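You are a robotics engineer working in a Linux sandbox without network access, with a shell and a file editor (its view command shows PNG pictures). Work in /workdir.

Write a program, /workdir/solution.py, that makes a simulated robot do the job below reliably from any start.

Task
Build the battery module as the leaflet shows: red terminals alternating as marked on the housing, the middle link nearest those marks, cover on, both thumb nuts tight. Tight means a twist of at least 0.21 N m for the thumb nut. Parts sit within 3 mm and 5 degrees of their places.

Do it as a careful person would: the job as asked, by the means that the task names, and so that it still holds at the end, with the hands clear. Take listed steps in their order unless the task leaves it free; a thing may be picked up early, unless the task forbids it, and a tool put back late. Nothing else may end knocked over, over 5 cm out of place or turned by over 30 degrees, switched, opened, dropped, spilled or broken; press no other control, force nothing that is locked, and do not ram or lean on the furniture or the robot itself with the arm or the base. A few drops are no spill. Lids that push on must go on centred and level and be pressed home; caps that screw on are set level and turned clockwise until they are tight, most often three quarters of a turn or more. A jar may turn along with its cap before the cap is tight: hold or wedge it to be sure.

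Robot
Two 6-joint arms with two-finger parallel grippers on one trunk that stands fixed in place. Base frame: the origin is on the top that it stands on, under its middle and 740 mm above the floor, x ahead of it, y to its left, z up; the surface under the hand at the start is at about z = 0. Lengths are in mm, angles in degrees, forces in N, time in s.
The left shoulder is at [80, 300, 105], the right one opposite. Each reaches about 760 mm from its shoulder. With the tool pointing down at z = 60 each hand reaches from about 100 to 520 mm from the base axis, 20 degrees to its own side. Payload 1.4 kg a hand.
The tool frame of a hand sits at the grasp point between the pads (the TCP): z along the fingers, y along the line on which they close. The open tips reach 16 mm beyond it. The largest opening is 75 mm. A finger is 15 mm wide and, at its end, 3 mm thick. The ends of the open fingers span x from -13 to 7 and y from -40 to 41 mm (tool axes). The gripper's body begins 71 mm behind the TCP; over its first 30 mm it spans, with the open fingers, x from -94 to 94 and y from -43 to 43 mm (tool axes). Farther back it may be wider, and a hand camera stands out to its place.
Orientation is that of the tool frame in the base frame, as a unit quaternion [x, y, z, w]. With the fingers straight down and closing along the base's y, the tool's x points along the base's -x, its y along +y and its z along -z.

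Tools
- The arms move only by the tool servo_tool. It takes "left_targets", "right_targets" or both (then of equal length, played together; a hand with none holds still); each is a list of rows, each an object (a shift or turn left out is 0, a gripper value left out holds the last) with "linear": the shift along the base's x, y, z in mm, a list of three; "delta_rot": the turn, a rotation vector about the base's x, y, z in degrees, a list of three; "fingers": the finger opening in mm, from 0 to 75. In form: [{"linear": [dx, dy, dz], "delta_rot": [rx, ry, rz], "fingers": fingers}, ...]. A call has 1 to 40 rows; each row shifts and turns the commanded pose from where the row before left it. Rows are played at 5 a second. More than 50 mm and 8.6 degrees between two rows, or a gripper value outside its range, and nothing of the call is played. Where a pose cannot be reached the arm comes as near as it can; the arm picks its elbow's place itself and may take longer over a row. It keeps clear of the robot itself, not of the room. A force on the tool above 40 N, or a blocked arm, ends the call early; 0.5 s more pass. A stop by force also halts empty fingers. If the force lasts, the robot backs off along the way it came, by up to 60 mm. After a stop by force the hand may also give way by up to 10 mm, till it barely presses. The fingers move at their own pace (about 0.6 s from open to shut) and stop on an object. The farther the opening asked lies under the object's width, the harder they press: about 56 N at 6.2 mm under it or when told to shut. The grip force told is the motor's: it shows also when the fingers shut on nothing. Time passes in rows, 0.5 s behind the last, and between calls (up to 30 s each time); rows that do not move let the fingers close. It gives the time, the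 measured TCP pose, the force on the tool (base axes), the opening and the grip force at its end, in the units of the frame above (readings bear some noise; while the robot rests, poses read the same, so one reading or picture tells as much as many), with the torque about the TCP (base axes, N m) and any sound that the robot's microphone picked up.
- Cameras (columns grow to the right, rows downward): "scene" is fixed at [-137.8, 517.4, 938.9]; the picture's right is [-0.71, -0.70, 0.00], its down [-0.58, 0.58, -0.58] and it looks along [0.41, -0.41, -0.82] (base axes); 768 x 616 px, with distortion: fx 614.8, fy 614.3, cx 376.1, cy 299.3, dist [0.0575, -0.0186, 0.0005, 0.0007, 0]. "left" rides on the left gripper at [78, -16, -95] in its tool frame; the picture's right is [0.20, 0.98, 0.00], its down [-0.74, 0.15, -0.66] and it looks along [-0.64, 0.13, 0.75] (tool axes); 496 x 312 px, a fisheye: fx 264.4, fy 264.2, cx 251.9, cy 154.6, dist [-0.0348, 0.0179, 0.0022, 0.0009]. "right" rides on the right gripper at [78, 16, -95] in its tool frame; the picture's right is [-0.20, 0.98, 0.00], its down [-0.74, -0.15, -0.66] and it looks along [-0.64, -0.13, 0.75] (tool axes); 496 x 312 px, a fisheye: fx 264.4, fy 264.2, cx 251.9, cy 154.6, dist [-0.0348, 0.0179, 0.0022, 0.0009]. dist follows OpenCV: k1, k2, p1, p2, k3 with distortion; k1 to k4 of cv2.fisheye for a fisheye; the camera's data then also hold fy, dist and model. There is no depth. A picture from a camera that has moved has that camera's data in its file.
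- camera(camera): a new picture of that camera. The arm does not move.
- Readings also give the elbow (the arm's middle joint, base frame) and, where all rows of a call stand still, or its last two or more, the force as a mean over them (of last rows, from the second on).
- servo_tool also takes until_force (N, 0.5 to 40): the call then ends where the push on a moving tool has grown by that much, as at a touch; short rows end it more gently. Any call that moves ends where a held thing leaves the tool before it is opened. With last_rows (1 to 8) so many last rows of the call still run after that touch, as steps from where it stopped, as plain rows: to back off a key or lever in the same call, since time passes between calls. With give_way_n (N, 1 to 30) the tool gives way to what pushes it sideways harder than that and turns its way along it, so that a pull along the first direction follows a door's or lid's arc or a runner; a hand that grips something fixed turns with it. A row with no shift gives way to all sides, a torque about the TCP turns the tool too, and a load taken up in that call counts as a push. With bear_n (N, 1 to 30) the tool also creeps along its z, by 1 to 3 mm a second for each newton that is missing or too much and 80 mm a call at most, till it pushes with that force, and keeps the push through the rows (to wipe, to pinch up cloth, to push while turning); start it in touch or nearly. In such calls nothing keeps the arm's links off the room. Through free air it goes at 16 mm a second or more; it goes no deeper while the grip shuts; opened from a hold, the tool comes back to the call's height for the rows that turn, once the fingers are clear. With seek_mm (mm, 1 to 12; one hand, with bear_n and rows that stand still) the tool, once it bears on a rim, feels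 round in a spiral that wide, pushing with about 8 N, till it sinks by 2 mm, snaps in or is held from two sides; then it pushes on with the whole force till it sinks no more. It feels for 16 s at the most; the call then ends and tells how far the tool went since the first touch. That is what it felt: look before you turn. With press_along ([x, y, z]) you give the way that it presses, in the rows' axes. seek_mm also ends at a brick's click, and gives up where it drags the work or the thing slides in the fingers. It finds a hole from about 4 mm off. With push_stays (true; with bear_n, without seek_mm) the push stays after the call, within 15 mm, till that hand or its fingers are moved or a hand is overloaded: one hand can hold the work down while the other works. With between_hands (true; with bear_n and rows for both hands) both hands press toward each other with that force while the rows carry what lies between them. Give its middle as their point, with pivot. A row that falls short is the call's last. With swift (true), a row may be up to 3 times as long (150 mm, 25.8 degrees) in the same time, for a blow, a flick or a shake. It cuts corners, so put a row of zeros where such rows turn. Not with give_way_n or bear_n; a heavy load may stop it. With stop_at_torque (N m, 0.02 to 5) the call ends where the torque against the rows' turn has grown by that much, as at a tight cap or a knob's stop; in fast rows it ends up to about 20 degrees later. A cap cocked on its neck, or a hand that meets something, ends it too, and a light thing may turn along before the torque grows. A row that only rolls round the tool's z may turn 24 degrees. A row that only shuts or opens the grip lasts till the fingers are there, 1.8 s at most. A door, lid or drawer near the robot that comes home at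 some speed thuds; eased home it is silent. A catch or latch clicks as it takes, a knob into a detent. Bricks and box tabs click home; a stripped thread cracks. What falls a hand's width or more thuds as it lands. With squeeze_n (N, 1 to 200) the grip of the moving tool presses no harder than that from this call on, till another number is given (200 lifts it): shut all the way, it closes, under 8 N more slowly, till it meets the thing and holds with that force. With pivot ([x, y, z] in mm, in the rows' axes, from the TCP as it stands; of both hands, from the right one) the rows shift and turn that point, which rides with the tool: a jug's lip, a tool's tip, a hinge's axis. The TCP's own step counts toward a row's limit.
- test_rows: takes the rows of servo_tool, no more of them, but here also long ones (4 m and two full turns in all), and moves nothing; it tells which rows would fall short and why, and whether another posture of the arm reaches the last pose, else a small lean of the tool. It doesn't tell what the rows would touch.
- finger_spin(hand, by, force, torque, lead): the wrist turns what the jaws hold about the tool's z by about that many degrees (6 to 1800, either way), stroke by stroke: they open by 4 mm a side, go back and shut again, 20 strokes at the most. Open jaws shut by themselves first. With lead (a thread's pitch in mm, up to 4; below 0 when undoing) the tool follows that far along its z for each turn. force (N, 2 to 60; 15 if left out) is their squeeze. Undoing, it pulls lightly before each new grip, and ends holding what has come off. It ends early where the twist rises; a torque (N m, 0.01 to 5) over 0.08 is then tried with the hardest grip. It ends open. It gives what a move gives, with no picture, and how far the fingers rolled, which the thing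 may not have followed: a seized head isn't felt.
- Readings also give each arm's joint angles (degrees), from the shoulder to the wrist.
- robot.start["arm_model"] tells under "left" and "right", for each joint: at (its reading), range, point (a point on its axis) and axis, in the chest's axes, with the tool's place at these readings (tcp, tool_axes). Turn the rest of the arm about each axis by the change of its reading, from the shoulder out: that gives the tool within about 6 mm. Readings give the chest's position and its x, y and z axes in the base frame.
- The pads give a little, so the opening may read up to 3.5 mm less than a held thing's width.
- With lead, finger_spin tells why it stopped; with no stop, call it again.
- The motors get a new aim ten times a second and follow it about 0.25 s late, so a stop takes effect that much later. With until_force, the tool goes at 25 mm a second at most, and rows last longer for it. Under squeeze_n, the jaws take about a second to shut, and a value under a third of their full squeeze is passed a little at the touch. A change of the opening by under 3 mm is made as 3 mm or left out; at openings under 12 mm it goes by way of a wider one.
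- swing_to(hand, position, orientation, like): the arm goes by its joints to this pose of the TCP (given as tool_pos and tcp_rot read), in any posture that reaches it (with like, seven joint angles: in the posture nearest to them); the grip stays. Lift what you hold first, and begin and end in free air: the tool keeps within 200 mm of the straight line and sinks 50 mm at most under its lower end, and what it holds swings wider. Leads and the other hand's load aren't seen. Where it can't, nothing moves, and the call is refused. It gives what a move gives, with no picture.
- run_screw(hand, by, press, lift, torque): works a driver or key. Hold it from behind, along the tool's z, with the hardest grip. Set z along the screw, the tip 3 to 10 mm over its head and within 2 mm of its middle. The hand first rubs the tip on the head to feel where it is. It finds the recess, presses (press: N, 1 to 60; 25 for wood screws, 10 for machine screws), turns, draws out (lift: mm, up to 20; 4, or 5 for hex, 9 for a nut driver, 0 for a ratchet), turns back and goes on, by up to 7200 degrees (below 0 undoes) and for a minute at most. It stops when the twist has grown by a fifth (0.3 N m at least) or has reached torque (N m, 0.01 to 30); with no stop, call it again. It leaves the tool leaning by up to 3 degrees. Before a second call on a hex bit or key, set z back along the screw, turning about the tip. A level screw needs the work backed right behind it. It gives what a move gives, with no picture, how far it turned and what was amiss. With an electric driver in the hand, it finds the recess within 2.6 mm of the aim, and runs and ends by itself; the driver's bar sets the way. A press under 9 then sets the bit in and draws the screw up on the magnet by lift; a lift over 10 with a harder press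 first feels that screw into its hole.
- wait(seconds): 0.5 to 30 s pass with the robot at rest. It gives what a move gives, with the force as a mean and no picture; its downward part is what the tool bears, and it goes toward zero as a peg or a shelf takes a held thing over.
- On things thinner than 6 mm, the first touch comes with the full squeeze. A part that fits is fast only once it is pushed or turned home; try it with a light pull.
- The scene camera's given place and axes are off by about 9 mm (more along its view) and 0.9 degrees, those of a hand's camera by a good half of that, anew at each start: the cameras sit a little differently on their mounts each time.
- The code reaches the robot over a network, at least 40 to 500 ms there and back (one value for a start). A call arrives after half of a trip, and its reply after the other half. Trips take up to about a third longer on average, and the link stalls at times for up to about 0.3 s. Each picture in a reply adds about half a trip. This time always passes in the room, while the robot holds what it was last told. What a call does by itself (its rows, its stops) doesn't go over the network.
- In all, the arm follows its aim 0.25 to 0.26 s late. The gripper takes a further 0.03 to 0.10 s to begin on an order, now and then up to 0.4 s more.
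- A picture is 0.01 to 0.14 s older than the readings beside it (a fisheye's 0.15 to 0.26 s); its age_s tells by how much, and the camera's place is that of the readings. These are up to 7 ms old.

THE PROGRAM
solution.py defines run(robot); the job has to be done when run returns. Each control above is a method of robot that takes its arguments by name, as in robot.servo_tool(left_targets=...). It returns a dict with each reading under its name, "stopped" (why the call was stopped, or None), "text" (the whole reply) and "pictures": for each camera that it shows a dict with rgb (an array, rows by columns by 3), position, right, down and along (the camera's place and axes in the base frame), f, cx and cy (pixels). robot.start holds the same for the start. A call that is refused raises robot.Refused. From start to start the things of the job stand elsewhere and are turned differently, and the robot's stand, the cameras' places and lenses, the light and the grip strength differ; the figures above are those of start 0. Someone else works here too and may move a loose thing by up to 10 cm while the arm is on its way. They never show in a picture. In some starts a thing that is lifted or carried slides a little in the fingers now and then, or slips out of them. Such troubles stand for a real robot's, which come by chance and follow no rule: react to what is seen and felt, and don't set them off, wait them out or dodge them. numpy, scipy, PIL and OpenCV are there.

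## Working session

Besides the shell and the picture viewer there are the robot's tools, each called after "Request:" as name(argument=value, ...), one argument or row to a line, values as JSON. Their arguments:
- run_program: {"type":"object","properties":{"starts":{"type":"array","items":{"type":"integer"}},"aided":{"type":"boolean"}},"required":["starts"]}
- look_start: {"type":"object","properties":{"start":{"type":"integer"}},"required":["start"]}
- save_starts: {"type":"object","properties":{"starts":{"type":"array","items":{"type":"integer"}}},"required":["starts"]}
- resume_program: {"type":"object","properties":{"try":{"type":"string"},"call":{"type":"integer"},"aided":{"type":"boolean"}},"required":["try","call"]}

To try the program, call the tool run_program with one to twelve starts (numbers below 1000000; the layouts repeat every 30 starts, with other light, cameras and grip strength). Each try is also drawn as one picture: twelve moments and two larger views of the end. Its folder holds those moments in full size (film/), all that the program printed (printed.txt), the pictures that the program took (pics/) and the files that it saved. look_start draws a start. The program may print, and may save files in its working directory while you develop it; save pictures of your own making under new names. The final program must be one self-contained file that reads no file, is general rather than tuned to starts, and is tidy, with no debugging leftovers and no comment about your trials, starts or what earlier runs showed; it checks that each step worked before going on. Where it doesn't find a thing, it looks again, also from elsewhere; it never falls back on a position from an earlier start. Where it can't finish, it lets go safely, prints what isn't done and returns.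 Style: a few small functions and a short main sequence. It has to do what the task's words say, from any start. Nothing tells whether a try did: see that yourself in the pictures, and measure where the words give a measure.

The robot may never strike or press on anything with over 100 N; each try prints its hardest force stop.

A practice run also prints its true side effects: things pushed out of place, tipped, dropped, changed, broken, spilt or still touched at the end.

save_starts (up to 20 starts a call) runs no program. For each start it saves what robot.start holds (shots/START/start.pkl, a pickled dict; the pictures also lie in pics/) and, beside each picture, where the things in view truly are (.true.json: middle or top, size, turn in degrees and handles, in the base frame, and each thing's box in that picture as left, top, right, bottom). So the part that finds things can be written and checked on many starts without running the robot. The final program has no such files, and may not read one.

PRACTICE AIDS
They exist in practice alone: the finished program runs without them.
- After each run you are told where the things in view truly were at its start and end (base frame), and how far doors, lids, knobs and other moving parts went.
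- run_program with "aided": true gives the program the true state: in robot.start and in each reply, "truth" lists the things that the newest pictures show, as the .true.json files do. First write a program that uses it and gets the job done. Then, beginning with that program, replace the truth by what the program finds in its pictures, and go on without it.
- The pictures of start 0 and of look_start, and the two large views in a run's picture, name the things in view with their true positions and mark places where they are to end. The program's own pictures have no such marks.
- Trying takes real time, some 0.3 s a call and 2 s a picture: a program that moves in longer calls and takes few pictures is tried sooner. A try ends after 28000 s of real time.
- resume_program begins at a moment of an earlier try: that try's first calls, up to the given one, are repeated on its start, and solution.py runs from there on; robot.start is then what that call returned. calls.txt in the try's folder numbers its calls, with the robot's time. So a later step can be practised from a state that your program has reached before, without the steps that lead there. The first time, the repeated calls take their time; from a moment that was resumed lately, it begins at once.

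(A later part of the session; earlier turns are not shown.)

```bash
cd /workdir/src; cat h_bench.py j_main.py
```

```text
# ---------------------------------------------------------------- the bench

class Bench:
    """The robot's arms and cameras, and what is known of the things in front of them."""

    def __init__(self, robot):
        self.robot, self.arms = robot, [Arm(robot, 'left'), Arm(robot, 'right')]
        self.arms[0].other, self.arms[1].other = self.arms[::-1]
        self.overview = View(robot.start['pictures']['scene']).pose
        self.housing, self.things, self.area, self.faults = None, [], None, []
        self.lost = [Thing('holder', shift())] + [Thing('separator', slot) for slot in SLOTS]
        self.lost += [Thing(kind, shift()) for kind, seats in SEATS.items() for _ in seats if kind != 'separator']

    def loose(self, kind):
        return [thing for thing in self.things if thing.kind == kind and thing.seat is None]

    def module(self):
        return [thing for thing in self.things if thing.seat is not None]

    def besides(self, *things):
        return [thing for thing in self.things if thing not in things]

    def group(self, thing):
        """The things that move with this one: the holder and its separators go together."""
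        things = self.things + self.lost
        holder = next(each for each in things if each.kind == 'holder')
        rack = [holder] + [each for each in things if each.kind == 'separator'
                           and min(apart(holder.pose @ slot, each.pose)[0] for slot in SLOTS) < 6]
        return rack if thing in rack else [thing]

    def lose(self, thing):
        group = self.group(thing)
        self.things, self.lost = self.besides(*group), self.lost + group

    def stage(self, view):
        """Sets a view's pose, and what of the robot it shows, from the arms' postures."""
        view.pose = view.arm.tool(view.postures[view.arm][0]) @ view.arm.mount if view.arm else self.overview
        view.blockers = [(model, inv(view.pose) @ pose) for arm, posture in view.postures.items()
                         for model, pose in arm.pieces(*posture) if (arm, model) != (view.arm, CAMERA)]
        return view

    def look(self, arm=None):
        """A new view from this arm's camera, or from the scene camera."""
        name = arm.side if arm else 'scene'
        view = View(self.robot.camera(camera=name)['pictures'][name], arm)
        view.postures = {each: (each.angles, each.opening) for each in self.arms}
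        if arm:
            arm.places.append((arm.tool() @ arm.mount)[:3, 3])
        return self.stage(view)

    def travel(self, arm, goal):
        arm.anchor()
        if slack(goal) < 0:
            raise Trouble('a place is out of reach')
        arm.follow(route(arm, goal, self.besides(arm.load) + arm.other.body()))

    def face(self, arm, points, distance, plan=None):
        """Brings the arm's camera to a new place where it sees the points well, from about that far.

        With a plan (postures that the other arm will take) it keeps out of their way, looks across
        the other camera's line of sight in the last of them, and may stay where it is.
        """
        def worth(local):
            ratio = norm(local, axis=-1) / distance
            return (sample(window, view.project(local)) > .9) * (local[..., 2] > 0) * ratio ** 2 / (.5 + ratio ** 4)

        view = copy.copy(arm.lens)
        view.arm, view.postures = arm, {arm: (arm.angles, arm.opening)}
        window = self.stage(view).depths([]) > 150
        window = cv2.erode(window.astype(np.float32), np.ones((5, 5)), borderValue=0)
        window = cv2.resize(window, None, fx=6, fy=6)
        postures, others = np.vstack([arm.angles, lookouts()]), [arm.other.angles, *(plan or [])]
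        cameras = arm.tool(postures) @ arm.mount
        scores = np.concatenate([worth(carry(inv(part), points)).sum(1) for part in np.array_split(cameras, 16)])
        liking = 1 - abs(postures - arm.angles).max(1) / 900
        for place in [] if plan else arm.places[-8:]:
            liking *= np.clip(norm(cameras[:, :3, 3] - place, axis=1) / 90, .1, 1)
        if plan:
            eyes = np.vstack([cameras[:, :3, 3], (arm.other.tool(plan[-1]) @ arm.other.mount)[:3, 3]])
            rays = unit(eyes - points.mean(0))
            liking *= 1.2 - (rays[:-1] @ rays[-1]) ** 2
        liking[0] *= 1.2
        things = self.things + [piece for angles in others for piece in arm.other.body(angles)]
        rooms, found = {}, []
        for k in [0, *np.argsort(-scores * liking)[:600], *range(1, 400)]:
            if sum(room > 22 for room in rooms.values()) < 24:
                rooms[k] = clearance(arm, postures[k][None], things, arm.opening)[0][0]
        enough = np.clip(max(rooms.values()) - 4, -12, 22)
        for k in [k for k in rooms if rooms[k] > enough][:24]:
            view.postures = {arm: (postures[k], arm.opening), arm.other: (others[-1], 30)}
            local = carry(inv(self.stage(view).pose), points)
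            free = view.cast(unit(local), self.things)[0] > norm(local, axis=1) - 25
            found.append(((worth(local) * free).sum() * liking[k], k))
        for _, k in sorted(found, reverse=True)[:4]:
            with contextlib.suppress(Trouble):
                return self.travel(arm, postures[k]) if k else None
        raise Trouble(f'the {arm.side} arm finds no place to look from')


@functools.cache
def lookouts():
    """Many postures that hold a camera high over the bench, looking down."""
    postures = RANDOM.uniform((-105, -65, 38, 20, -50, -100), (105, 55, 130, 82, 50, 100), (60000, 6))
    tool = chain(postures)[-1]
    x, y, z = tool[:, :3, 3].T
    return postures[(z > 70) & (z < 300) & (np.hypot(x, y) > 170) & (tool[:, 2, :3] @ (-.64, 0, .75) < -.4)]


def sightings(bench, views, rough=False):
    """The views that show the housing well, each with the camera's pose that this tells."""
    found = []
    for view in views:
        if len(Outline(view, bench.housing, bench.things).points) > 100:
            moved = copy.copy(view)
            if rough:
                swivel(moved, bench.housing, bench.things)
            results = fit([moved], [bench.housing], bench.things, {moved: ROUGH_CAMERA}, (10, 8, 6, 4, 3, 2))
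            note('register', view.arm and view.arm.side, agreement(results, moved), inv(view.pose) @ moved.pose)
            if agreement(results, moved) > .45:
                found.append((view, moved.pose))
    return found


def register(bench, views, rough=False):
    """Calibrates the arms and the scene camera on the housing in these views."""
    for view, pose in sightings(bench, views, rough):
        if view.arm:
            view.arm.sightings.append((view.postures[view.arm][0], pose, bench.housing.pose))
            view.arm.calibrate()
        else:
            bench.overview = pose


def first_views(bench, bearings):
    """Views from close over the arms' own bases, where nothing can be in the way."""
    views = []
    for arm in bench.arms:
        for bearing, heading in bearings:
            place = shift(*arm.base[:2, 3]) @ turn(2, bearing * arm.sign) @ shift(195, 0, 200)
            raised = [arm.angles - (0, 15, 0, 0, 0, 0)] if arm.tool()[2, 3] < 160 else []
            arm.follow(arm.sweep(*raised, arm.solve(place @ aim(heading * arm.sign, 15))))
            views.append(bench.look(arm))
    return views + [bench.look()]


def insist(bench, views, what, finder, *given):
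    """What a finder makes of the views; while that is nothing, views from other places are added."""
    for bearings in [], [(-45, 25), (-10, -25)], [(15, 10), (-70, 20)]:
        views += first_views(bench, bearings) if bearings else []
        if (found := finder([bench.stage(view) for view in views], *given)) is not None:
            return found
    raise Trouble(f'the {what} is not in sight')


def survey(bench):
    """Finds the housing and the furniture and calibrates the arms; returns the views taken."""
    views = first_views(bench, [(0, 0), (-60, 0), (-25, 0)])
    for arm in bench.arms:
        arm.mount = insist(bench, views, arm.side + ' hand', spot_mount, arm)
    bench.housing = insist(bench, views, 'housing', spot_housing)
    bench.things = [bench.housing]
    steps = [to_step(view.pose @ inv(pose) @ bench.housing.pose) for view, pose in sightings(bench, views, True)]
    bench.housing.pose = to_pose(np.mean(steps, axis=0) * (1, 1, 0, 0, 0, 1))
    bench.housing.seat = bench.housing.pose
    register(bench, views, rough=True)
    leaflet = insist(bench, views, 'leaflet', spot_leaflet, bench.housing)
    wall = spot_wall(views, bench.housing)
    middle = sum(arm.frames(arm.angles)[0][:2, 3] for arm in bench.arms) / 2
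    bench.things += [leaflet, wall, Thing('mast', shift(*middle - (60, 0)))]
    x, y, _ = np.moveaxis(carry(inv(bench.housing.pose), grid_at(0)), -1, 0)
    reach = np.min([norm(GRID - arm.base[:2, 3], axis=2) for arm in bench.arms], axis=0)
    free = gap(grid_at(2).reshape(-1, 3), bench.things).reshape(reach.shape) > 0
    bench.area = (abs(x) < 640) & (y > -430) & (reach > 60) & (reach < 760) & free
    for arm, side in itertools.product(bench.arms, (-130, 130, 0)):
        points = carry(bench.housing.pose, bench.housing.model.skin[::40])
        around = carry(bench.housing.pose @ shift(side, -.4 * abs(side)), bench.housing.model.skin[::40] * (1, 2, 0))
        bench.face(arm, np.vstack([points, around]), 330 if side else 250)
        views.append(bench.look(arm))
        register(bench, views[-1:], rough=len(arm.sightings) < 3)
    return [bench.stage(view) for view in views]


def recognise(bench, views, area):
    """Takes those of the lost things that the views show within an area back among the known ones."""
    for kind in SIGNS:
        groups = [bench.group(thing) for thing in bench.lost if thing.kind == kind == bench.group(thing)[0].kind]
        shapes = bodies(groups[0], any(group[0].mishaps for group in groups)) if groups else []
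        for group, body in zip(groups, spot(shapes, views, bench.things, len(groups), area)):
            move_together(group, body.pose @ body.rest)
            bench.things, bench.lost = bench.things + group, [each for each in bench.lost if each not in group]


def explore(bench, arm, views, area):
    """A view of what the views show least of an area, and of spots that have a lost thing's colour."""
    points, seen, hints = grid_at(20)[::3, ::3][area[::3, ::3]], 0, 0
    for view in views:
        seen += view.sees(points[None], bench.things)[1][0] / (1 + (norm(points - view.pose[:3, 3], axis=1) / 550) ** 4)
    for kind in {thing.kind for thing in bench.lost} if views else ():
        hints += cv2.blur(vote(views, *SIGNS[kind][:2], bench.things)[0], (3, 3))[::3, ::3][area[::3, ::3]] ** 2
    weights = np.exp(-1.5 * seen) + 100 * hints + np.zeros(len(points))
    chosen = RANDOM.choice(len(points), 400, p=weights / weights.sum())
    bench.face(arm, points[chosen], 330)
    return bench.look(arm)


def search(bench, views=()):
    """Looks from one place after another till no thing is lost; without views, first where it last was."""
    area = bench.area
    if bench.lost and not views:
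        area = area & np.any([norm(GRID - thing.pose[:2, 3], axis=2) < 150 for thing in bench.lost], axis=0)
    for attempt in range(12):
        if len(views) > 1:
            recognise(bench, views, area)
        if not bench.lost:
            return
        area = area if attempt < 4 and area.any() else bench.area
        for arm in bench.arms:
            if attempt > 1 or norm(GRID[area].mean(0) - arm.base[:2, 3]) < 620:
                with contextlib.suppress(Trouble):
                    views = [*views[-18:], explore(bench, arm, views, area)]
    raise Trouble('not in sight: ' + ', '.join(thing.kind for thing in bench.lost))


def run(robot):
    bench = Bench(robot)
    try:
        search(bench, survey(bench))
        checkpoint(bench)
        for kind in SEATS:
            make_way(bench, kind)
            assemble(bench, kind)
    except (Trouble, robot.Refused) as trouble:
        bench.faults.append(str(trouble))
    for arm in bench.arms:
        park(bench, arm)
    seated = [thing.kind for thing in bench.module()]
    missing = [f'{len(seats) - seated.count(kind)} x {kind} not fitted' for kind, seats in SEATS.items()
               if seated.count(kind) < len(seats)]
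    print('Not done: ' + '; '.join(bench.faults + missing) if bench.faults or missing else 'The module is built.')
```

```bash
cd /workdir/src; cat i_work.py; cat ../dev/spy.py ../dev/x4.py
```

```text
# ---------------------------------------------------------------- handling parts

# How freely each part sits in the module, and in the holder.
PLAY = {'housing': np.zeros(6), 'separator': np.array([.5, 1, 0, .7, 1.5, .7]), 'cell': np.array([.7, .9, 0, .3, .3, 1]),
        'link': np.array([1, 1, 0, 0, 0, 2]), 'cover': np.array([1.2, 1.2, 0, 0, 0, .6]), 'nut': np.array([.3, .3, 1, 0, 0, 0])}


def park(bench, arm):
    """Takes a hand away from the module."""
    with contextlib.suppress(Trouble):
        bench.travel(arm, arm.solve(shift(*arm.base[:2, 3]) @ turn(2, 25 * arm.sign) @ shift(215, 0, 220) @ aim(0, 25)))


def approach(bench, arm, tool):
    """Takes the working hand to this pose; if its way is barred, the other arm first goes aside."""
    arm.anchor()
    try:
        bench.travel(arm, arm.solve(tool))
    except Barred:
        park(bench, arm.other)
        bench.travel(arm, arm.solve(tool))


def locate(bench, arm, part, reach, enough, afresh=False):
    """Looks at a loose part from close by and anchors the hand to it. After a mishap it may lie in any way."""
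    checkpoint(bench, 'loc')
    first, group = bench.look(arm), bench.group(part)
    others, found = bench.besides(*group), []
    for body in bodies(group, afresh and part.mishaps):
        view = copy.copy(first)
        quality = match([view], body, others) - .05 if found else pinpoint([view], body, others, reach, 1.2, afresh)
        found.append((quality, view, body))
    quality, view, body = max(found, key=lambda each: each[0])
    note('locate', part.kind, quality, inv(group[0].pose) @ body.pose @ body.rest, inv(arm.tool() @ arm.mount) @ view.pose, *(q for q, _, _ in found))
    show('loc', [view], [body], others + [body])
    if quality < enough:
        bench.lose(part)
        raise Trouble(f'the {part.kind} is no longer where it was')
    change = apart(group[0].pose, body.pose @ body.rest)
    move_together(group, body.pose @ body.rest)
    if (change > (20, 7)).any():
        raise Moved(f'the {part.kind} stands otherwise than it seemed')
    arm.anchor(view)


def pick(bench, arm, part, hold):
    """Takes a loose part and lifts it clear."""
    if clearance(arm, arm.angles[None], bench.things, hold.opening)[0][0] > 5:
        arm.set_fingers(hold.opening)
    approach(bench, arm, grasp(hold, part.pose) @ shift(z=-hold.back))
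    if abs(arm.opening - hold.opening) > 2:
        arm.set_fingers(hold.opening)
    locate(bench, arm, part, 16, .33, afresh=True)
    arm.settle(grasp(hold, part.pose) @ shift(z=-24), 3)
    locate(bench, arm, part, 8, .16)
    arm.settle(grasp(hold, part.pose) @ shift(z=-7), 1.5)
    arm.settle(grasp(hold, part.pose), 1.6)
    arm.set_fingers(0)
    note('gripped', arm.opening, arm.reply[arm.side + '_grasp_force'], inv(grasp(hold, part.pose)) @ arm.tool())
    if not max(hold.width - 3.8, 1.5) < arm.opening < hold.width + (.8 if hold.width > 50 else 3):
        bench.lose(part)
        raise Trouble(f'the {part.kind} is not square between the fingers')
    arm.load, arm.hold, arm.grip = part, hold, inv(hold.pose)
    arm.follow(arm.line(shift(z=lift(part.kind, hold)) @ arm.tool(), 8))
    arm.anchor()


def measure(bench, arm, part, doubt, plane, reaches):
    """Fits the module and then a part to the views from both hands; returns the part's agreement.

    The part is sought in a plane through the tool or the seat, first close by and then more widely.
    """
    def guess(reach):
        scan(views, part, others, reach, [0], 25, plane)
        results = fit(views, module + [part], others + [part], doubts, (6, 4, 3, 2, 2))
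        note('measure', part.kind, agreement(results, part), [tuple(np.round(results[v, t]).astype(int).tolist()) for v in views for t in (part, module[0])])
        return agreement(results, part) - np.max(reach) / 600

    checkpoint(bench, 'mea')
    views, others = [bench.look(arm), bench.look(arm.other)], bench.besides(part)
    module = [thing for thing in bench.module() if thing is not part]
    for thing in module:
        thing.pose = thing.seat
    doubts = {part: doubt, **{thing: PLAY[thing.kind] for thing in module}, **dict.fromkeys(views, CAMERA_DOUBT)}
    before = views[0].pose
    fit(views, module, others + [part], doubts, (10, 8, 5, 3))
    if arm.load:
        part.pose = views[0].pose @ inv(before) @ part.pose
    worth = best_guess(views + module + [part], guess, reaches)
    show('mea', views, module + [part], others + [part])
    for view in views:
        view.arm.anchor(view)
    return worth


def line_up(bench, arm, goal):
    """Brings the held part near the goal and corrects till the cameras show it there; False if they miss it.

    Between the flat fingers a part may slide, but it can only turn about the line on which they close.
    """
    part, pinched = arm.load, inv(arm.hold.pose)
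    closing = abs(arm.hold.pose[:3, 1])
    for attempt in range(4):
        arm.settle(goal @ inv(arm.grip), 1 if attempt else 2.5)
        slide = (arm.grip @ arm.hold.pose @ PINCH - PINCH)[:3, 3] * (1, 0, 1)
        part.pose = arm.tool() @ shift(*slide) @ pinched
        if measure(bench, arm, part, np.r_[3 - 2.2 * closing, .15 + closing], arm.tool() @ turn(0, 90), (4, 24)) < .27:
            return False
        arm.grip = inv(arm.tool()) @ part.pose
        miss = to_step(inv(goal) @ part.pose)
        note('miss', miss, arm.grip @ arm.hold.pose)
        if norm(miss[:2]) < 3 and norm(miss[3:]) < 2:
            break
    return True


def hover(bench, arm, goal):
    if not line_up(bench, arm, goal):
        raise Trouble(f'the {arm.load.kind} does not show in the hand')


def lower(arm, place, height):
    """Takes the held part toward that height over a place; returns the height at which it stays."""
    arm.follow(arm.line(shift(z=height) @ place @ inv(arm.grip), 4), shake=8, touching=True)
    note('lowered', height, inv(place) @ arm.load.pose, arm.force)
    return arm.load.pose[2, 3] - place[2, 3]


def over_terminals(bench, seat):
    """A link's seat, moved to where the cells under it were last seen within their pockets."""
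    ends = []
    for end in carry(seat, [(-PITCH / 2, 0, 0), (PITCH / 2, 0, 0)]):
        cell = min((thing for thing in bench.module() if thing.kind == 'cell'), key=lambda cell: norm(cell.seat[:3, 3] - end))
        ends.append(carry(cell.pose @ inv(cell.seat), end)[0])
    x, y, _ = ends[1] - ends[0]
    return shift(*np.mean(ends, axis=0)) @ turn(2, np.degrees(np.arctan2(y, x)))


def rub(arm, place, height, radii):
    """Like lower, but slides the part twice round the place, in a spiral from one radius to another."""
    circling = turn(2, np.arange(0, 721, 45))[:, :2, 0] * np.linspace(*radii, 17)[:, None]
    arm.follow(arm.solve(np.array([shift(x, y, height) @ place @ inv(arm.grip) for x, y in circling])), touching=True)
    note('rubbed', height, inv(place) @ arm.load.pose, arm.force)
    return arm.load.pose[2, 3] - place[2, 3]


def feel(bench, arm, seat):
    """Taps the held part down at spots round its seat and rubs it about; yields the spots at which it enters.

    The spots spread along the line of sight, where the part's place is least sure.
    """
    part, height = arm.load, STAGES[arm.load.kind][-1]
    for tap in range(8):
        if tap % 2 == 0:
            hover(bench, arm, shift(z=height) @ seat)
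            middle = over_terminals(bench, seat) if part.kind == 'link' else seat
        x, y, _ = carry(turn(2, 137.5 * tap), (np.sqrt(tap), 0, 0))[0]
        spot = shift(*carry(turn(2, yaw(arm.tool() @ turn(2, 90)) + 90), (1.5 * x, .7 * y, 0))[0]) @ middle
        arm.settle(shift(z=height - 3) @ spot @ inv(arm.grip), 1 if tap else .7)
        note('tap', tap, inv(seat) @ arm.load.pose, inv(seat) @ middle)
        reached = lower(arm, spot, height - 20)
        for radii in itertools.pairwise((1.5, 2.5, 3.5, 4.5, 5.5)):
            if reached > ENTERED[part.kind]:
                reached = rub(arm, spot, height - 15, radii)
        aside = (part.pose - spot)[:2, 3]
        if reached <= ENTERED[part.kind] and norm(aside) < 5.5:
            yield shift(*aside) @ spot
    raise Trouble(f'the {part.kind} does not go into its place')


def stroke(arm, place, first, last, touching=True, **options):
    """Turns the hand from one clockwise angle to another about the axis of a nut at this place."""
    angles = np.linspace(first, last, int(abs(last - first) / 7.2) + 2)
    arm.follow(arm.solve(place @ turn(2, -angles) @ inv(arm.grip)), touching=touching, **options)


def start_thread(bench, arm, seat):
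    """Sets the held nut on its stud and turns it till it resists a light pull; returns its place."""
    for spot in feel(bench, arm, seat):
        height = arm.load.pose[2, 3] - spot[2, 3]
        with contextlib.suppress(Trouble):
            stroke(arm, shift(z=height - 3) @ spot, 0, STROKE)
        turned, free = spot @ turn(2, yaw(inv(spot) @ arm.load.pose)), False
        with contextlib.suppress(Trouble):
            free = lower(arm, turned, height + 11) > height + 5
            lower(arm, turned, height + 11 * free)
        if not free:
            return shift(z=height) @ spot


def run_down(arm, place, drag, wary):
    """One stroke with a light grip; returns the twist that it took, or None if the nut resists."""
    arm.set_fingers(0, 20)
    for first, last in itertools.pairwise(np.linspace(0, STROKE, 4 if wary else 2)):
        try:
            stroke(arm, place, first, last, stop_at_torque=.13 if wary else .4)
        except Trouble as e:
            note('stop', e)
            return None
        note('part', inv(place) @ arm.load.pose, arm.twist, arm.opening)
        if arm.twist > drag + .14 or apart(place, arm.load.pose)[0] > 7:
            return None
    return arm.twist


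def turn_home(arm, place, drag):
    """One stroke with a hard grip, in small steps; returns the torque if the nut has become tight."""
    arm.set_fingers(0)
    torques = [0]
    for angle in range(0, STROKE - 2, 3):
        stroke(arm, place, angle, angle + 3)
        torques.append(arm.twist - drag)
        note('step', angle, inv(place) @ arm.load.pose, arm.twist, arm.opening)
        if torques[-1] > TIGHT and sum(torques[-2:]) > 1.5 * TIGHT:
            return torques[-1]
    return None


def tighten(arm, hold, start):
    """Runs the nut down, stroke by stroke, and turns it tight; returns whether it got tight."""
    twists = [.1]
    for count in range(1, 45):
        place = shift(z=-min(count * STROKE / 360 * THREAD, 6)) @ start
        with contextlib.suppress(Trouble):
            arm.set_fingers(hold.width + 14)
            stroke(arm, place, -yaw(inv(place) @ arm.load.pose), 0, shake=6, touching=False)
            if apart(place, arm.load.pose)[0] > 3:
                arm.settle(place @ inv(arm.grip), 2)
            note('back', inv(place) @ arm.load.pose)
            if twists[-1] is not None:
                twists.append(run_down(arm, place, np.median(twists), wary=count > 14))
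                note('stroke', count, inv(place) @ arm.load.pose, arm.twist, arm.opening)
            else:
                twists.pop()
                if torque := turn_home(arm, place, np.median(twists)):
                    print(f'Nut tightened with {torque:.2f} N m')
                    return True
        if arm.opening < 5:
            break
    return False


def ease_off(arm, hold):
    """Barely opens the hand and raises it over the terminals, between which its fingers would wedge."""
    arm.load = None
    arm.set_fingers(hold.width + 4.5)
    with contextlib.suppress(Trouble):
        arm.follow(arm.line(shift(z=7) @ arm.tool(), 3), touching=True)


def let_go(arm, hold):
    """Opens the hand a little and draws it back along its fingers or, failing that, upward."""
    arm.load = None
    arm.set_fingers(hold.width + 10)
    for goal in arm.tool() @ shift(z=-hold.back), shift(z=hold.back) @ arm.tool():
        with contextlib.suppress(Trouble):
            return arm.follow(arm.line(goal, 8))


def check_seat(bench, arm, part, seat):
    """Looks whether a part that has left the hand sits in its seat; returns whether it is seen there at all."""
    for watcher in None, arm.other, arm:
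        if watcher:
            with contextlib.suppress(Trouble):
                bench.face(watcher, carry(seat, part.model.skin), 130 + part.model.radius)
        part.pose = seat
        seen = measure(bench, arm, part, np.array([2, 2, 3, 2, 2, 2]), seat @ turn(0, 90), [(0, 4), (0, 40)]) > .3
        note('placed', seen, inv(seat) @ part.pose)
        if seen and (apart(seat, part.pose) < (3, 4)).all():
            part.seat = seat
            break
    return seen


def insert(bench, arm, hold, seat):
    """Puts the held part into its seat in the module."""
    part = arm.load
    approach(bench, arm, shift(z=STAGES[part.kind][0] + SPARE) @ seat @ inv(arm.grip))
    watch(bench, arm, part, hold, seat)
    for above in STAGES[part.kind][:-1]:
        hover(bench, arm, shift(z=above) @ seat)
    if part.kind == 'nut':
        tight = tighten(arm, hold, start_thread(bench, arm, seat))
    else:
        tight = False
        lower(arm, next(feel(bench, arm, seat)), hold.drop or -3)
    if part.kind == 'link':
        ease_off(arm, hold)
    let_go(arm, hold)
    if not check_seat(bench, arm, part, seat) and not tight:
        bench.lose(part)
        raise Trouble(f'the {part.kind} does not show in its place')
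    if part.kind == 'nut' and (part.seat is None or not tight):
        part.seat = seat
        bench.faults.append('a nut is not tight on the cover')


def set_down(bench, arm, hold, spot):
    """Puts the held part on the bench; after a mishap it has to be looked for there."""
    part = arm.load
    approach(bench, arm, shift(z=35) @ spot @ inv(arm.grip))
    watch(bench, arm, part, hold, spot)
    line_up(bench, arm, shift(z=22) @ spot)
    lower(arm, spot, -3)
    let_go(arm, hold)
    part.pose = spot
    if part.mishaps:
        bench.lose(part)


def watch(bench, arm, part, hold, goal, take=None):
    """Sends the other arm to where it sees the part arrive at the goal and is out of the way.

    With the hold to take it, the part is still to be fetched.
    """
    lined_up = shift(z=STAGES[part.kind][-1]) @ goal
    plan = [*arm.solve(stops(part.kind, hold, goal, in_module(goal))), arm.solve(lined_up @ hold.pose)]
    if take:
        first = arm.solve(stops(part.kind, take, part.pose))
        plan = [first[2], *np.linspace(first[0], plan[0], 6)[:-1], *plan]
    own = carry(lined_up, part.model.skin)
    around = np.vstack([carry(thing.pose, thing.model.skin) for thing in bench.module()])
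    around = around[np.argsort(norm(around - own.mean(0), axis=1))[:len(around) // 2]] if in_module(goal) else own
    points = np.vstack([each[RANDOM.choice(len(each), 80)] for each in (own, around)])
    bench.face(arm.other, points, 130 + part.model.radius, plan)


def withdraw(bench, arm):
    """Takes the hand out of a tight place, a load upward and empty fingers backward; False if it sticks."""
    for _ in range(6):
        if clearance(arm, arm.angles[None], bench.besides(arm.load), arm.opening, arm.load)[0][0] > 12:
            break
        start = arm.tool()
        for goal in [shift(z=20) @ start, start @ shift(z=-20)][::1 if arm.load else -1]:
            with contextlib.suppress(Trouble):
                arm.follow(arm.line(goal, 8), touching=True)
                if apart(start, arm.tool())[0] < 6:
                    return False
                break
    return True


def back_off(bench, arm, hold):
    """Frees a hand after a step that went wrong: it lifts what it still holds, or opens and draws back."""
    park(bench, arm.other)
    with contextlib.suppress(Trouble):
        arm.send([{}])
    if not (arm.load and max(hold.width - 6, 1.5) < arm.opening < hold.width + 5 and withdraw(bench, arm)):
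        arm.load = None
        arm.set_fingers(min(arm.opening + 12, 75))
        withdraw(bench, arm)
    with contextlib.suppress(Trouble):
        arm.follow([arm.angles] * 2, shake=8)


def account_for(bench, move):
    """Settles what has become of a part that left the hand too soon: it is at its seat, or it is lost."""
    near = in_module(move.goal) and norm((move.part.pose - move.goal)[:2, 3]) < 20 and move.part.kind != 'nut'
    if not (near and check_seat(bench, move.arm, move.part, move.goal)):
        bench.lose(move.part)


def carry_out(bench, move):
    """Makes a move.

    A part that is still in the hand after a mishap is offered again, then put aside, at last lowered where it is.
    """
    arm, part = move.arm, move.part
    note('MOVE', move.part.kind, move.arm.side, move.take.key, move.take.back, move.take.skew, move.take.lean, move.leave.drop, move.score, move.part.pose, move.goal)
    for attempt in range(6):
        try:
            if attempt == 0:
                watch(bench, arm, part, move.leave, move.goal, move.take)
                pick(bench, arm, part, move.take)
            if attempt > (3 if part.kind == 'separator' else 1):
                move = put_aside(bench, move)
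            return (insert if in_module(move.goal) else set_down)(bench, arm, move.leave, move.goal)
        except Trouble as trouble:
            print(f'Mishap: {trouble}')
            note('MISHAP', trouble)
            part.mishaps.append((arm, move.take.key, 1 if isinstance(trouble, Moved) else 4))
            checkpoint(bench, 'mis')
            carried = arm.load
            back_off(bench, arm, move.take)
            if not arm.load:
                return account_for(bench, move) if carried else None
    with contextlib.suppress(Trouble):
        arm.follow(arm.line(shift(z=-part.pose[2, 3]) @ arm.tool(), 4), touching=True, until_force=10)
    let_go(arm, move.take)
    bench.lose(part)


def make_way(bench, kind):
    """Shifts parts of later steps that would be hard to take once the parts of this kind are in."""
    for later in list(SEATS)[list(SEATS).index(kind) + 1:]:
        for part in bench.loose(later):
            if move := rescue(bench, part):
                carry_out(bench, move)
                search(bench)


def assemble(bench, kind):
    """Brings all parts of a kind into their seats."""
    for _ in range(3 * len(SEATS[kind]) + 12):
        carry_out(bench, next_move(bench, kind, open_seats(bench, kind)))
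        search(bench)
        checkpoint(bench)
        if not open_seats(bench, kind):
            return
    raise Trouble(f'not every {kind} gets into its place')


import pickle,time,os
LOG=[];T0=time.time()
np.set_printoptions(precision=2,suppress=True,linewidth=200)
def _f(x):
    if isinstance(x,np.ndarray) and x.shape==(4,4): return str(np.round(to_step(x),1))
    if isinstance(x,tuple): return '('+','.join(map(_f,x))+')'
    if isinstance(x,(float,np.floating)): return '%.2f'%x
    return str(x)
def note(*a):
    with open('notes.txt','a') as f: print('[%d c%.0f r%.0f]'%(len(LOG)-1,next((r['clock'] for _,_,r in LOG[::-1] if 'clock' in r),0),time.time()-T0),' '.join(' '.join(map(_f,a)).replace('[ ','[ ').split()).replace('[ ','[').replace('-0. ','0 ').replace('. ',' '),file=f)
class Spy:
    def __init__(s,robot): s.r=robot;s.start=robot.start;s.Refused=robot.Refused;LOG.append(('start',{},robot.start))
    def __getattr__(s,name):
        if name.startswith('__') or name=='first': raise AttributeError(name)
        def call(**kw):
            r=getattr(s.r,name)(**kw);LOG.append((name,kw,r));return r
        return call
def save(): pickle.dump(LOG,open('log.pkl','wb'))
def checkpoint(bench,name='ck'):
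    R=bench.robot;bench.robot=None
    for a in bench.arms: a.robot=None
    def pack(t): return dict(kind=t.kind,pose=t.pose,seat=t.seat)
    d=dict(start=getattr(R,'first',LOG[0][2]),things=[pack(t) for t in bench.things],lost=[pack(t) for t in bench.lost],overview=bench.overview,area=bench.area,
      arms=[{k:getattr(a,k) for k in('errors','sightings','places','bias','command','mount','angles','opening','reading','drift','grip')}|{'hold':a.hold and tuple(a.hold)}|{'gain':a.lens.gain,'load':bench.things.index(a.load) if a.load else None} for a in bench.arms])
    pickle.dump(d,open('%s%d.pkl'%(name,len(LOG)-1),'wb'))
    if name=='ck': note('checkpoint')
    bench.robot=R
    for a in bench.arms: a.robot=R
def restore(path,robot):
    d=pickle.load(open(path,'rb'));start=robot.start
    robot.start=pickle.load(open(os.path.dirname(path)+'/log.pkl','rb'))[0][2] if 'start' not in d else d['start']
    b=Bench(robot);first=robot.start;robot.start=start;robot.first=first
    def un(x): t=Thing(x['kind'],x['pose']);t.seat=x.get('seat');t.old=x.get('placed');return t
    b.things=[un(x) for x in d['things']];b.lost=[un(x) for x in d['lost']];b.overview=d['overview'];b.area=d['area'];b.housing=b.things[0]
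    b.housing.seat=b.housing.pose
    for t in b.things:
        if t.old:
            s=min((b.housing.pose@s for s in SEATS[t.kind]),key=lambda s:apart(s,t.pose)[0])
            t.seat=t.pose=s@turn(2,180*(apart(s,t.pose)[1]>90))
    for a,x in zip(b.arms,d['arms']):
        for k,v in x.items():
            if k not in('gain','load'): setattr(a,k,v)
        if x.get('hold'): a.hold=Hold(*(x['hold'] if len(x['hold'])==9 else x['hold'][:7]+(0,)+x['hold'][7:]))
        a.load=None if x['load'] is None else b.things[x['load']]
    return b
def draw(view,things,scene=None,k=2,gamma=.7):
    im=cv2.resize((np.clip(view.image[...,::-1],0,1)**gamma*255).astype(np.uint8),None,fx=k,fy=k,interpolation=cv2.INTER_CUBIC)
    for th in things:
        o=Outline(view,th,scene or things)
        if not len(o.pixels): continue
        g,w=o.gaps(2)
        for u,t,gg,ww in zip(o.pixels,o.tangents,g,w):
            p=(u+.5)*k-.5
            cv2.line(im,tuple(((p-t*k*.7)*16).astype(int)),tuple(((p+t*k*.7)*16).astype(int)),(255,255,0) if ww>.5 and abs(gg)<1 else (255,0,255),1,cv2.LINE_AA,4)
    return im[::-1,::-1].copy() if view.fisheye else im
def show(name,views,things,scene):
    cv2.imwrite('v%03d_%s.jpg'%(len(LOG)-1,name),np.vstack([draw(v,things,scene) for v in views]),[1,92])
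_run=run
def run(robot):
    try: _run(Spy(robot))
    finally:
        save();print('real',time.time()-T0)
```

```bash
cd /workdir/runs/038_start92; ls | head -80; cat printed.txt | head -40; grep -n -E "MOVE|MISHAP" notes.txt | cut -c1-200 | head -50; cat ../../dev/t49.py
```

```text
calls.txt
ck121.pkl
ck153.pkl
ck181.pkl
ck216.pkl
ck242.pkl
ck25.pkl
ck267.pkl
ck306.pkl
ck343.pkl
ck354.pkl
ck363.pkl
ck372.pkl
ck381.pkl
ck390.pkl
ck399.pkl
ck408.pkl
ck417.pkl
ck426.pkl
ck435.pkl
ck444.pkl
ck453.pkl
ck462.pkl
ck47.pkl
ck471.pkl
ck480.pkl
ck489.pkl
ck497.pkl
ck69.pkl
ck95.pkl
film
film.png
loc100.pkl
loc124.pkl
loc129.pkl
loc156.pkl
loc159.pkl
loc184.pkl
loc186.pkl
loc219.pkl
loc221.pkl
loc245.pkl
loc247.pkl
loc270.pkl
loc273.pkl
loc28.pkl
loc30.pkl
loc308.pkl
loc315.pkl
loc49.pkl
loc51.pkl
loc73.pkl
loc75.pkl
loc98.pkl
log.pkl
mea109.pkl
mea112.pkl
mea119.pkl
mea140.pkl
mea143.pkl
mea151.pkl
mea169.pkl
mea172.pkl
mea179.pkl
mea194.pkl
mea198.pkl
mea202.pkl
mea206.pkl
mea214.pkl
mea229.pkl
mea240.pkl
mea254.pkl
mea265.pkl
mea37.pkl
mea45.pkl
mea58.pkl
mea67.pkl
mea83.pkl
mea93.pkl
mis296.pkl
Mishap: a move fell short
Mishap: a move fell short
Mishap: the left arm finds no place to look from
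Mishap: the left arm finds no place to look from
Mishap: the left arm finds no place to look from
Mishap: the left arm finds no place to look from
Mishap: the left arm finds no place to look from
Mishap: the left arm finds no place to look from
Mishap: the left arm finds no place to look from
Mishap: the left arm finds no place to look from
Mishap: the left arm finds no place to look from
Mishap: the left arm finds no place to look from
Mishap: the left arm finds no place to look from
Mishap: the left arm finds no place to look from
Mishap: the left arm finds no place to look from
Mishap: the left arm finds no place to look from
Mishap: the left arm finds no place to look from
Mishap: the left arm finds no place to look from
Mishap: the left arm finds no place to look from
Not done: not every link gets into its place; 1 x link not fitted; 1 x cover not fitted; 2 x nut not fitted
real 2309.0774540901184
79:[25 c56 r200] MOVE separator right (72,90,18) 60 0 0 0 -2.72 [454.4 -356.4 8 0 0 -75.5] [370.3 -97.4 16 0 0 -90.5]
102:[47 c149 r283] MOVE separator right (72,90,18) 60 0 0 0 -2.83 [461 -393.5 8 0 0 -75.1] [370 -135.7 16 0 0 -90.5]
125:[69 c210 r341] MOVE separator right (72,90,18) 60 0 0 0 -2.87 [439.5 -312.1 8 0 0 -74.9] [370.7 -59.1 16 0 0 -90.5]
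148:[95 c290 r429] MOVE cell right (89,270,26) 60 0 0 17 -6.85 [270.1 81 0 0 0 123.4] [369.8 -154.9 16 0 0 89.5]
175:[121 c374 r514] MOVE cell right (85,180,38) 60 0 0 0 -8.27 [150.7 186.2 0 0 0 -57.1] [370.2 -116.6 16 0 0 -90.5]
202:[153 c466 r609] MOVE cell right (89,270,30) 60 0 0 17 -9.32 [468.1 -14.5 0 0 0 82.6] [370.5 -78.3 16 0 0 89.5]
229:[181 c553 r699] MOVE cell left (85,0,46) 60 0 0 0 -9.89 [362.6 255 0 0 0 -26.9] [370.9 -40 16 0 0 -90.5]
262:[216 c653 r826] MOVE link right (14,0,22) 60 0 0 0 -5.16 [354.2 -337.8 0 0 0 135.2] [354.3 -97.3 114 0 0 -90.5]
285:[242 c735 r911] MOVE link right (15,90,18) 60 0 0 0 -5.80 [340 -408.2 0 0 0 33.2] [386 -135.9 114 0 0 89.5]
308:[267 c812 r985] MOVE link left (14,0,38) 60 0 12 0 -14.22 [149.6 -296.3 0 0 0 104.9] [386.7 -59.3 114 0 0 89.5]
320:[296 c876 r1026] MISHAP a move fell short
322:[306 c893 r1056] MOVE link left (14,0,38) 60 0 12 0 -22.68 [147.7 -296.1 0 0 0 104.6] [386.7 -59.3 114 0 0 89.5]
345:[324 c948 r1100] MISHAP a move fell short
347:[343 c966 r1128] MOVE link right (14,0,-18) 30 0 12 0 -23.45 [147.2 -296.3 0 0 0 105.2] [386.7 -59.3 114 0 0 89.5]
348:[347 c986 r1144] MISHAP the left arm finds no place to look from
350:[354 c998 r1188] MOVE link right (14,0,-10) 30 24 0 0 -26.89 [147.2 -296.3 0 0 0 105.2] [264.5 -426.4 0 0 0 39.1]
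351:[358 c1021 r1206] MISHAP the left arm finds no place to look from
353:[363 c1028 r1237] MOVE link right (14,0,-26) 30 0 12 0 -31.58 [147.2 -296.3 0 0 0 105.2] [386.7 -59.3 114 0 0 89.5]
354:[367 c1055 r1259] MISHAP the left arm finds no place to look from
356:[372 c1063 r1332] MOVE link right (14,0,-30) 30 0 12 0 -35.13 [147.2 -296.3 0 0 0 105.2] [386.7 -59.3 114 0 0 89.5]
357:[376 c1097 r1355] MISHAP the left arm finds no place to look from
359:[381 c1104 r1384] MOVE link right (14,0,-14) 30 24 0 0 -36.10 [147.2 -296.3 0 0 0 105.2] [260.7 -427.3 0 0 0 34.2]
360:[385 c1133 r1403] MISHAP the left arm finds no place to look from
362:[390 c1140 r1438] MOVE link right (14,0,-30) 30 0 12 0 -39.16 [147.2 -296.3 0 0 0 105.2] [386.7 -59.3 114 0 0 89.5]
363:[394 c1173 r1459] MISHAP the left arm finds no place to look from
365:[399 c1181 r1497] MOVE link right (14,0,-30) 30 0 12 0 -45.30 [147.2 -296.3 0 0 0 105.2] [386.7 -59.3 114 0 0 89.5]
366:[403 c1218 r1521] MISHAP the left arm finds no place to look from
368:[408 c1226 r1559] MOVE link right (14,0,-38) 30 12 0 0 -46.52 [147.2 -296.3 0 0 0 105.2] [386.7 -59.3 114 0 0 89.5]
369:[412 c1261 r1582] MISHAP the left arm finds no place to look from
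371:[417 c1269 r1621] MOVE link right (14,0,-38) 30 12 0 0 -50.77 [147.2 -296.3 0 0 0 105.2] [386.7 -59.3 114 0 0 89.5]
372:[421 c1305 r1641] MISHAP the left arm finds no place to look from
374:[426 c1312 r1683] MOVE link right (14,0,-18) 30 24 0 0 -50.03 [147.2 -296.3 0 0 0 105.2] [226.7 -462.7 0 0 0 21.3]
375:[430 c1348 r1703] MISHAP the left arm finds no place to look from
377:[435 c1355 r1758] MOVE link right (14,0,-18) 30 24 0 0 -52.91 [147.2 -296.3 0 0 0 105.2] [136.3 -510.2 0 0 0 -135.6]
378:[439 c1391 r1781] MISHAP the left arm finds no place to look from
380:[444 c1398 r1820] MOVE link right (14,0,-14) 30 24 0 0 -50.78 [147.2 -296.3 0 0 0 105.2] [258.6 -428.7 0 0 0 38.8]
381:[448 c1435 r1844] MISHAP the left arm finds no place to look from
383:[453 c1442 r1911] MOVE link right (14,0,-34) 30 0 12 0 -53.14 [147.2 -296.3 0 0 0 105.2] [386.7 -59.3 114 0 0 89.5]
384:[457 c1477 r1936] MISHAP the left arm finds no place to look from
386:[462 c1485 r2008] MOVE link right (14,0,-14) 30 24 0 0 -55.74 [147.2 -296.3 0 0 0 105.2] [269.7 -409.6 0 0 0 38.3]
387:[466 c1520 r2029] MISHAP the left arm finds no place to look from
389:[471 c1528 r2079] MOVE link right (14,0,-38) 30 0 0 0 -56.18 [147.2 -296.3 0 0 0 105.2] [386.7 -59.3 114 0 0 89.5]
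390:[475 c1564 r2100] MISHAP the left arm finds no place to look from
392:[480 c1571 r2166] MOVE link right (14,0,-10) 30 24 0 0 -54.03 [147.2 -296.3 0 0 0 105.2] [285.4 -361.5 0 0 0 -90.4]
393:[484 c1608 r2188] MISHAP the left arm finds no place to look from
395:[489 c1615 r2272] MOVE link right (14,0,-34) 30 0 12 0 -61.27 [147.2 -296.3 0 0 0 105.2] [386.7 -59.3 114 0 0 89.5]
396:[493 c1652 r2296] MISHAP the left arm finds no place to look from
import pickle,sys,glob,numpy as np
for d in sorted(glob.glob('/workdir/runs/%s*/log.pkl'%sys.argv[1])):
    L=pickle.load(open(d,'rb'))
    for k,(n,kw,r) in enumerate(L):
        v=[v for m,v in r.items() if 'out of reach' in m]
        if v:
            s='left' if 'left_targets' in kw else 'right'
            print(d.split('/')[-2],k,s,len(kw[s+'_targets']),v[0][:150],r[s+'_joint angles'],r[s+'_tool_pos'])
```

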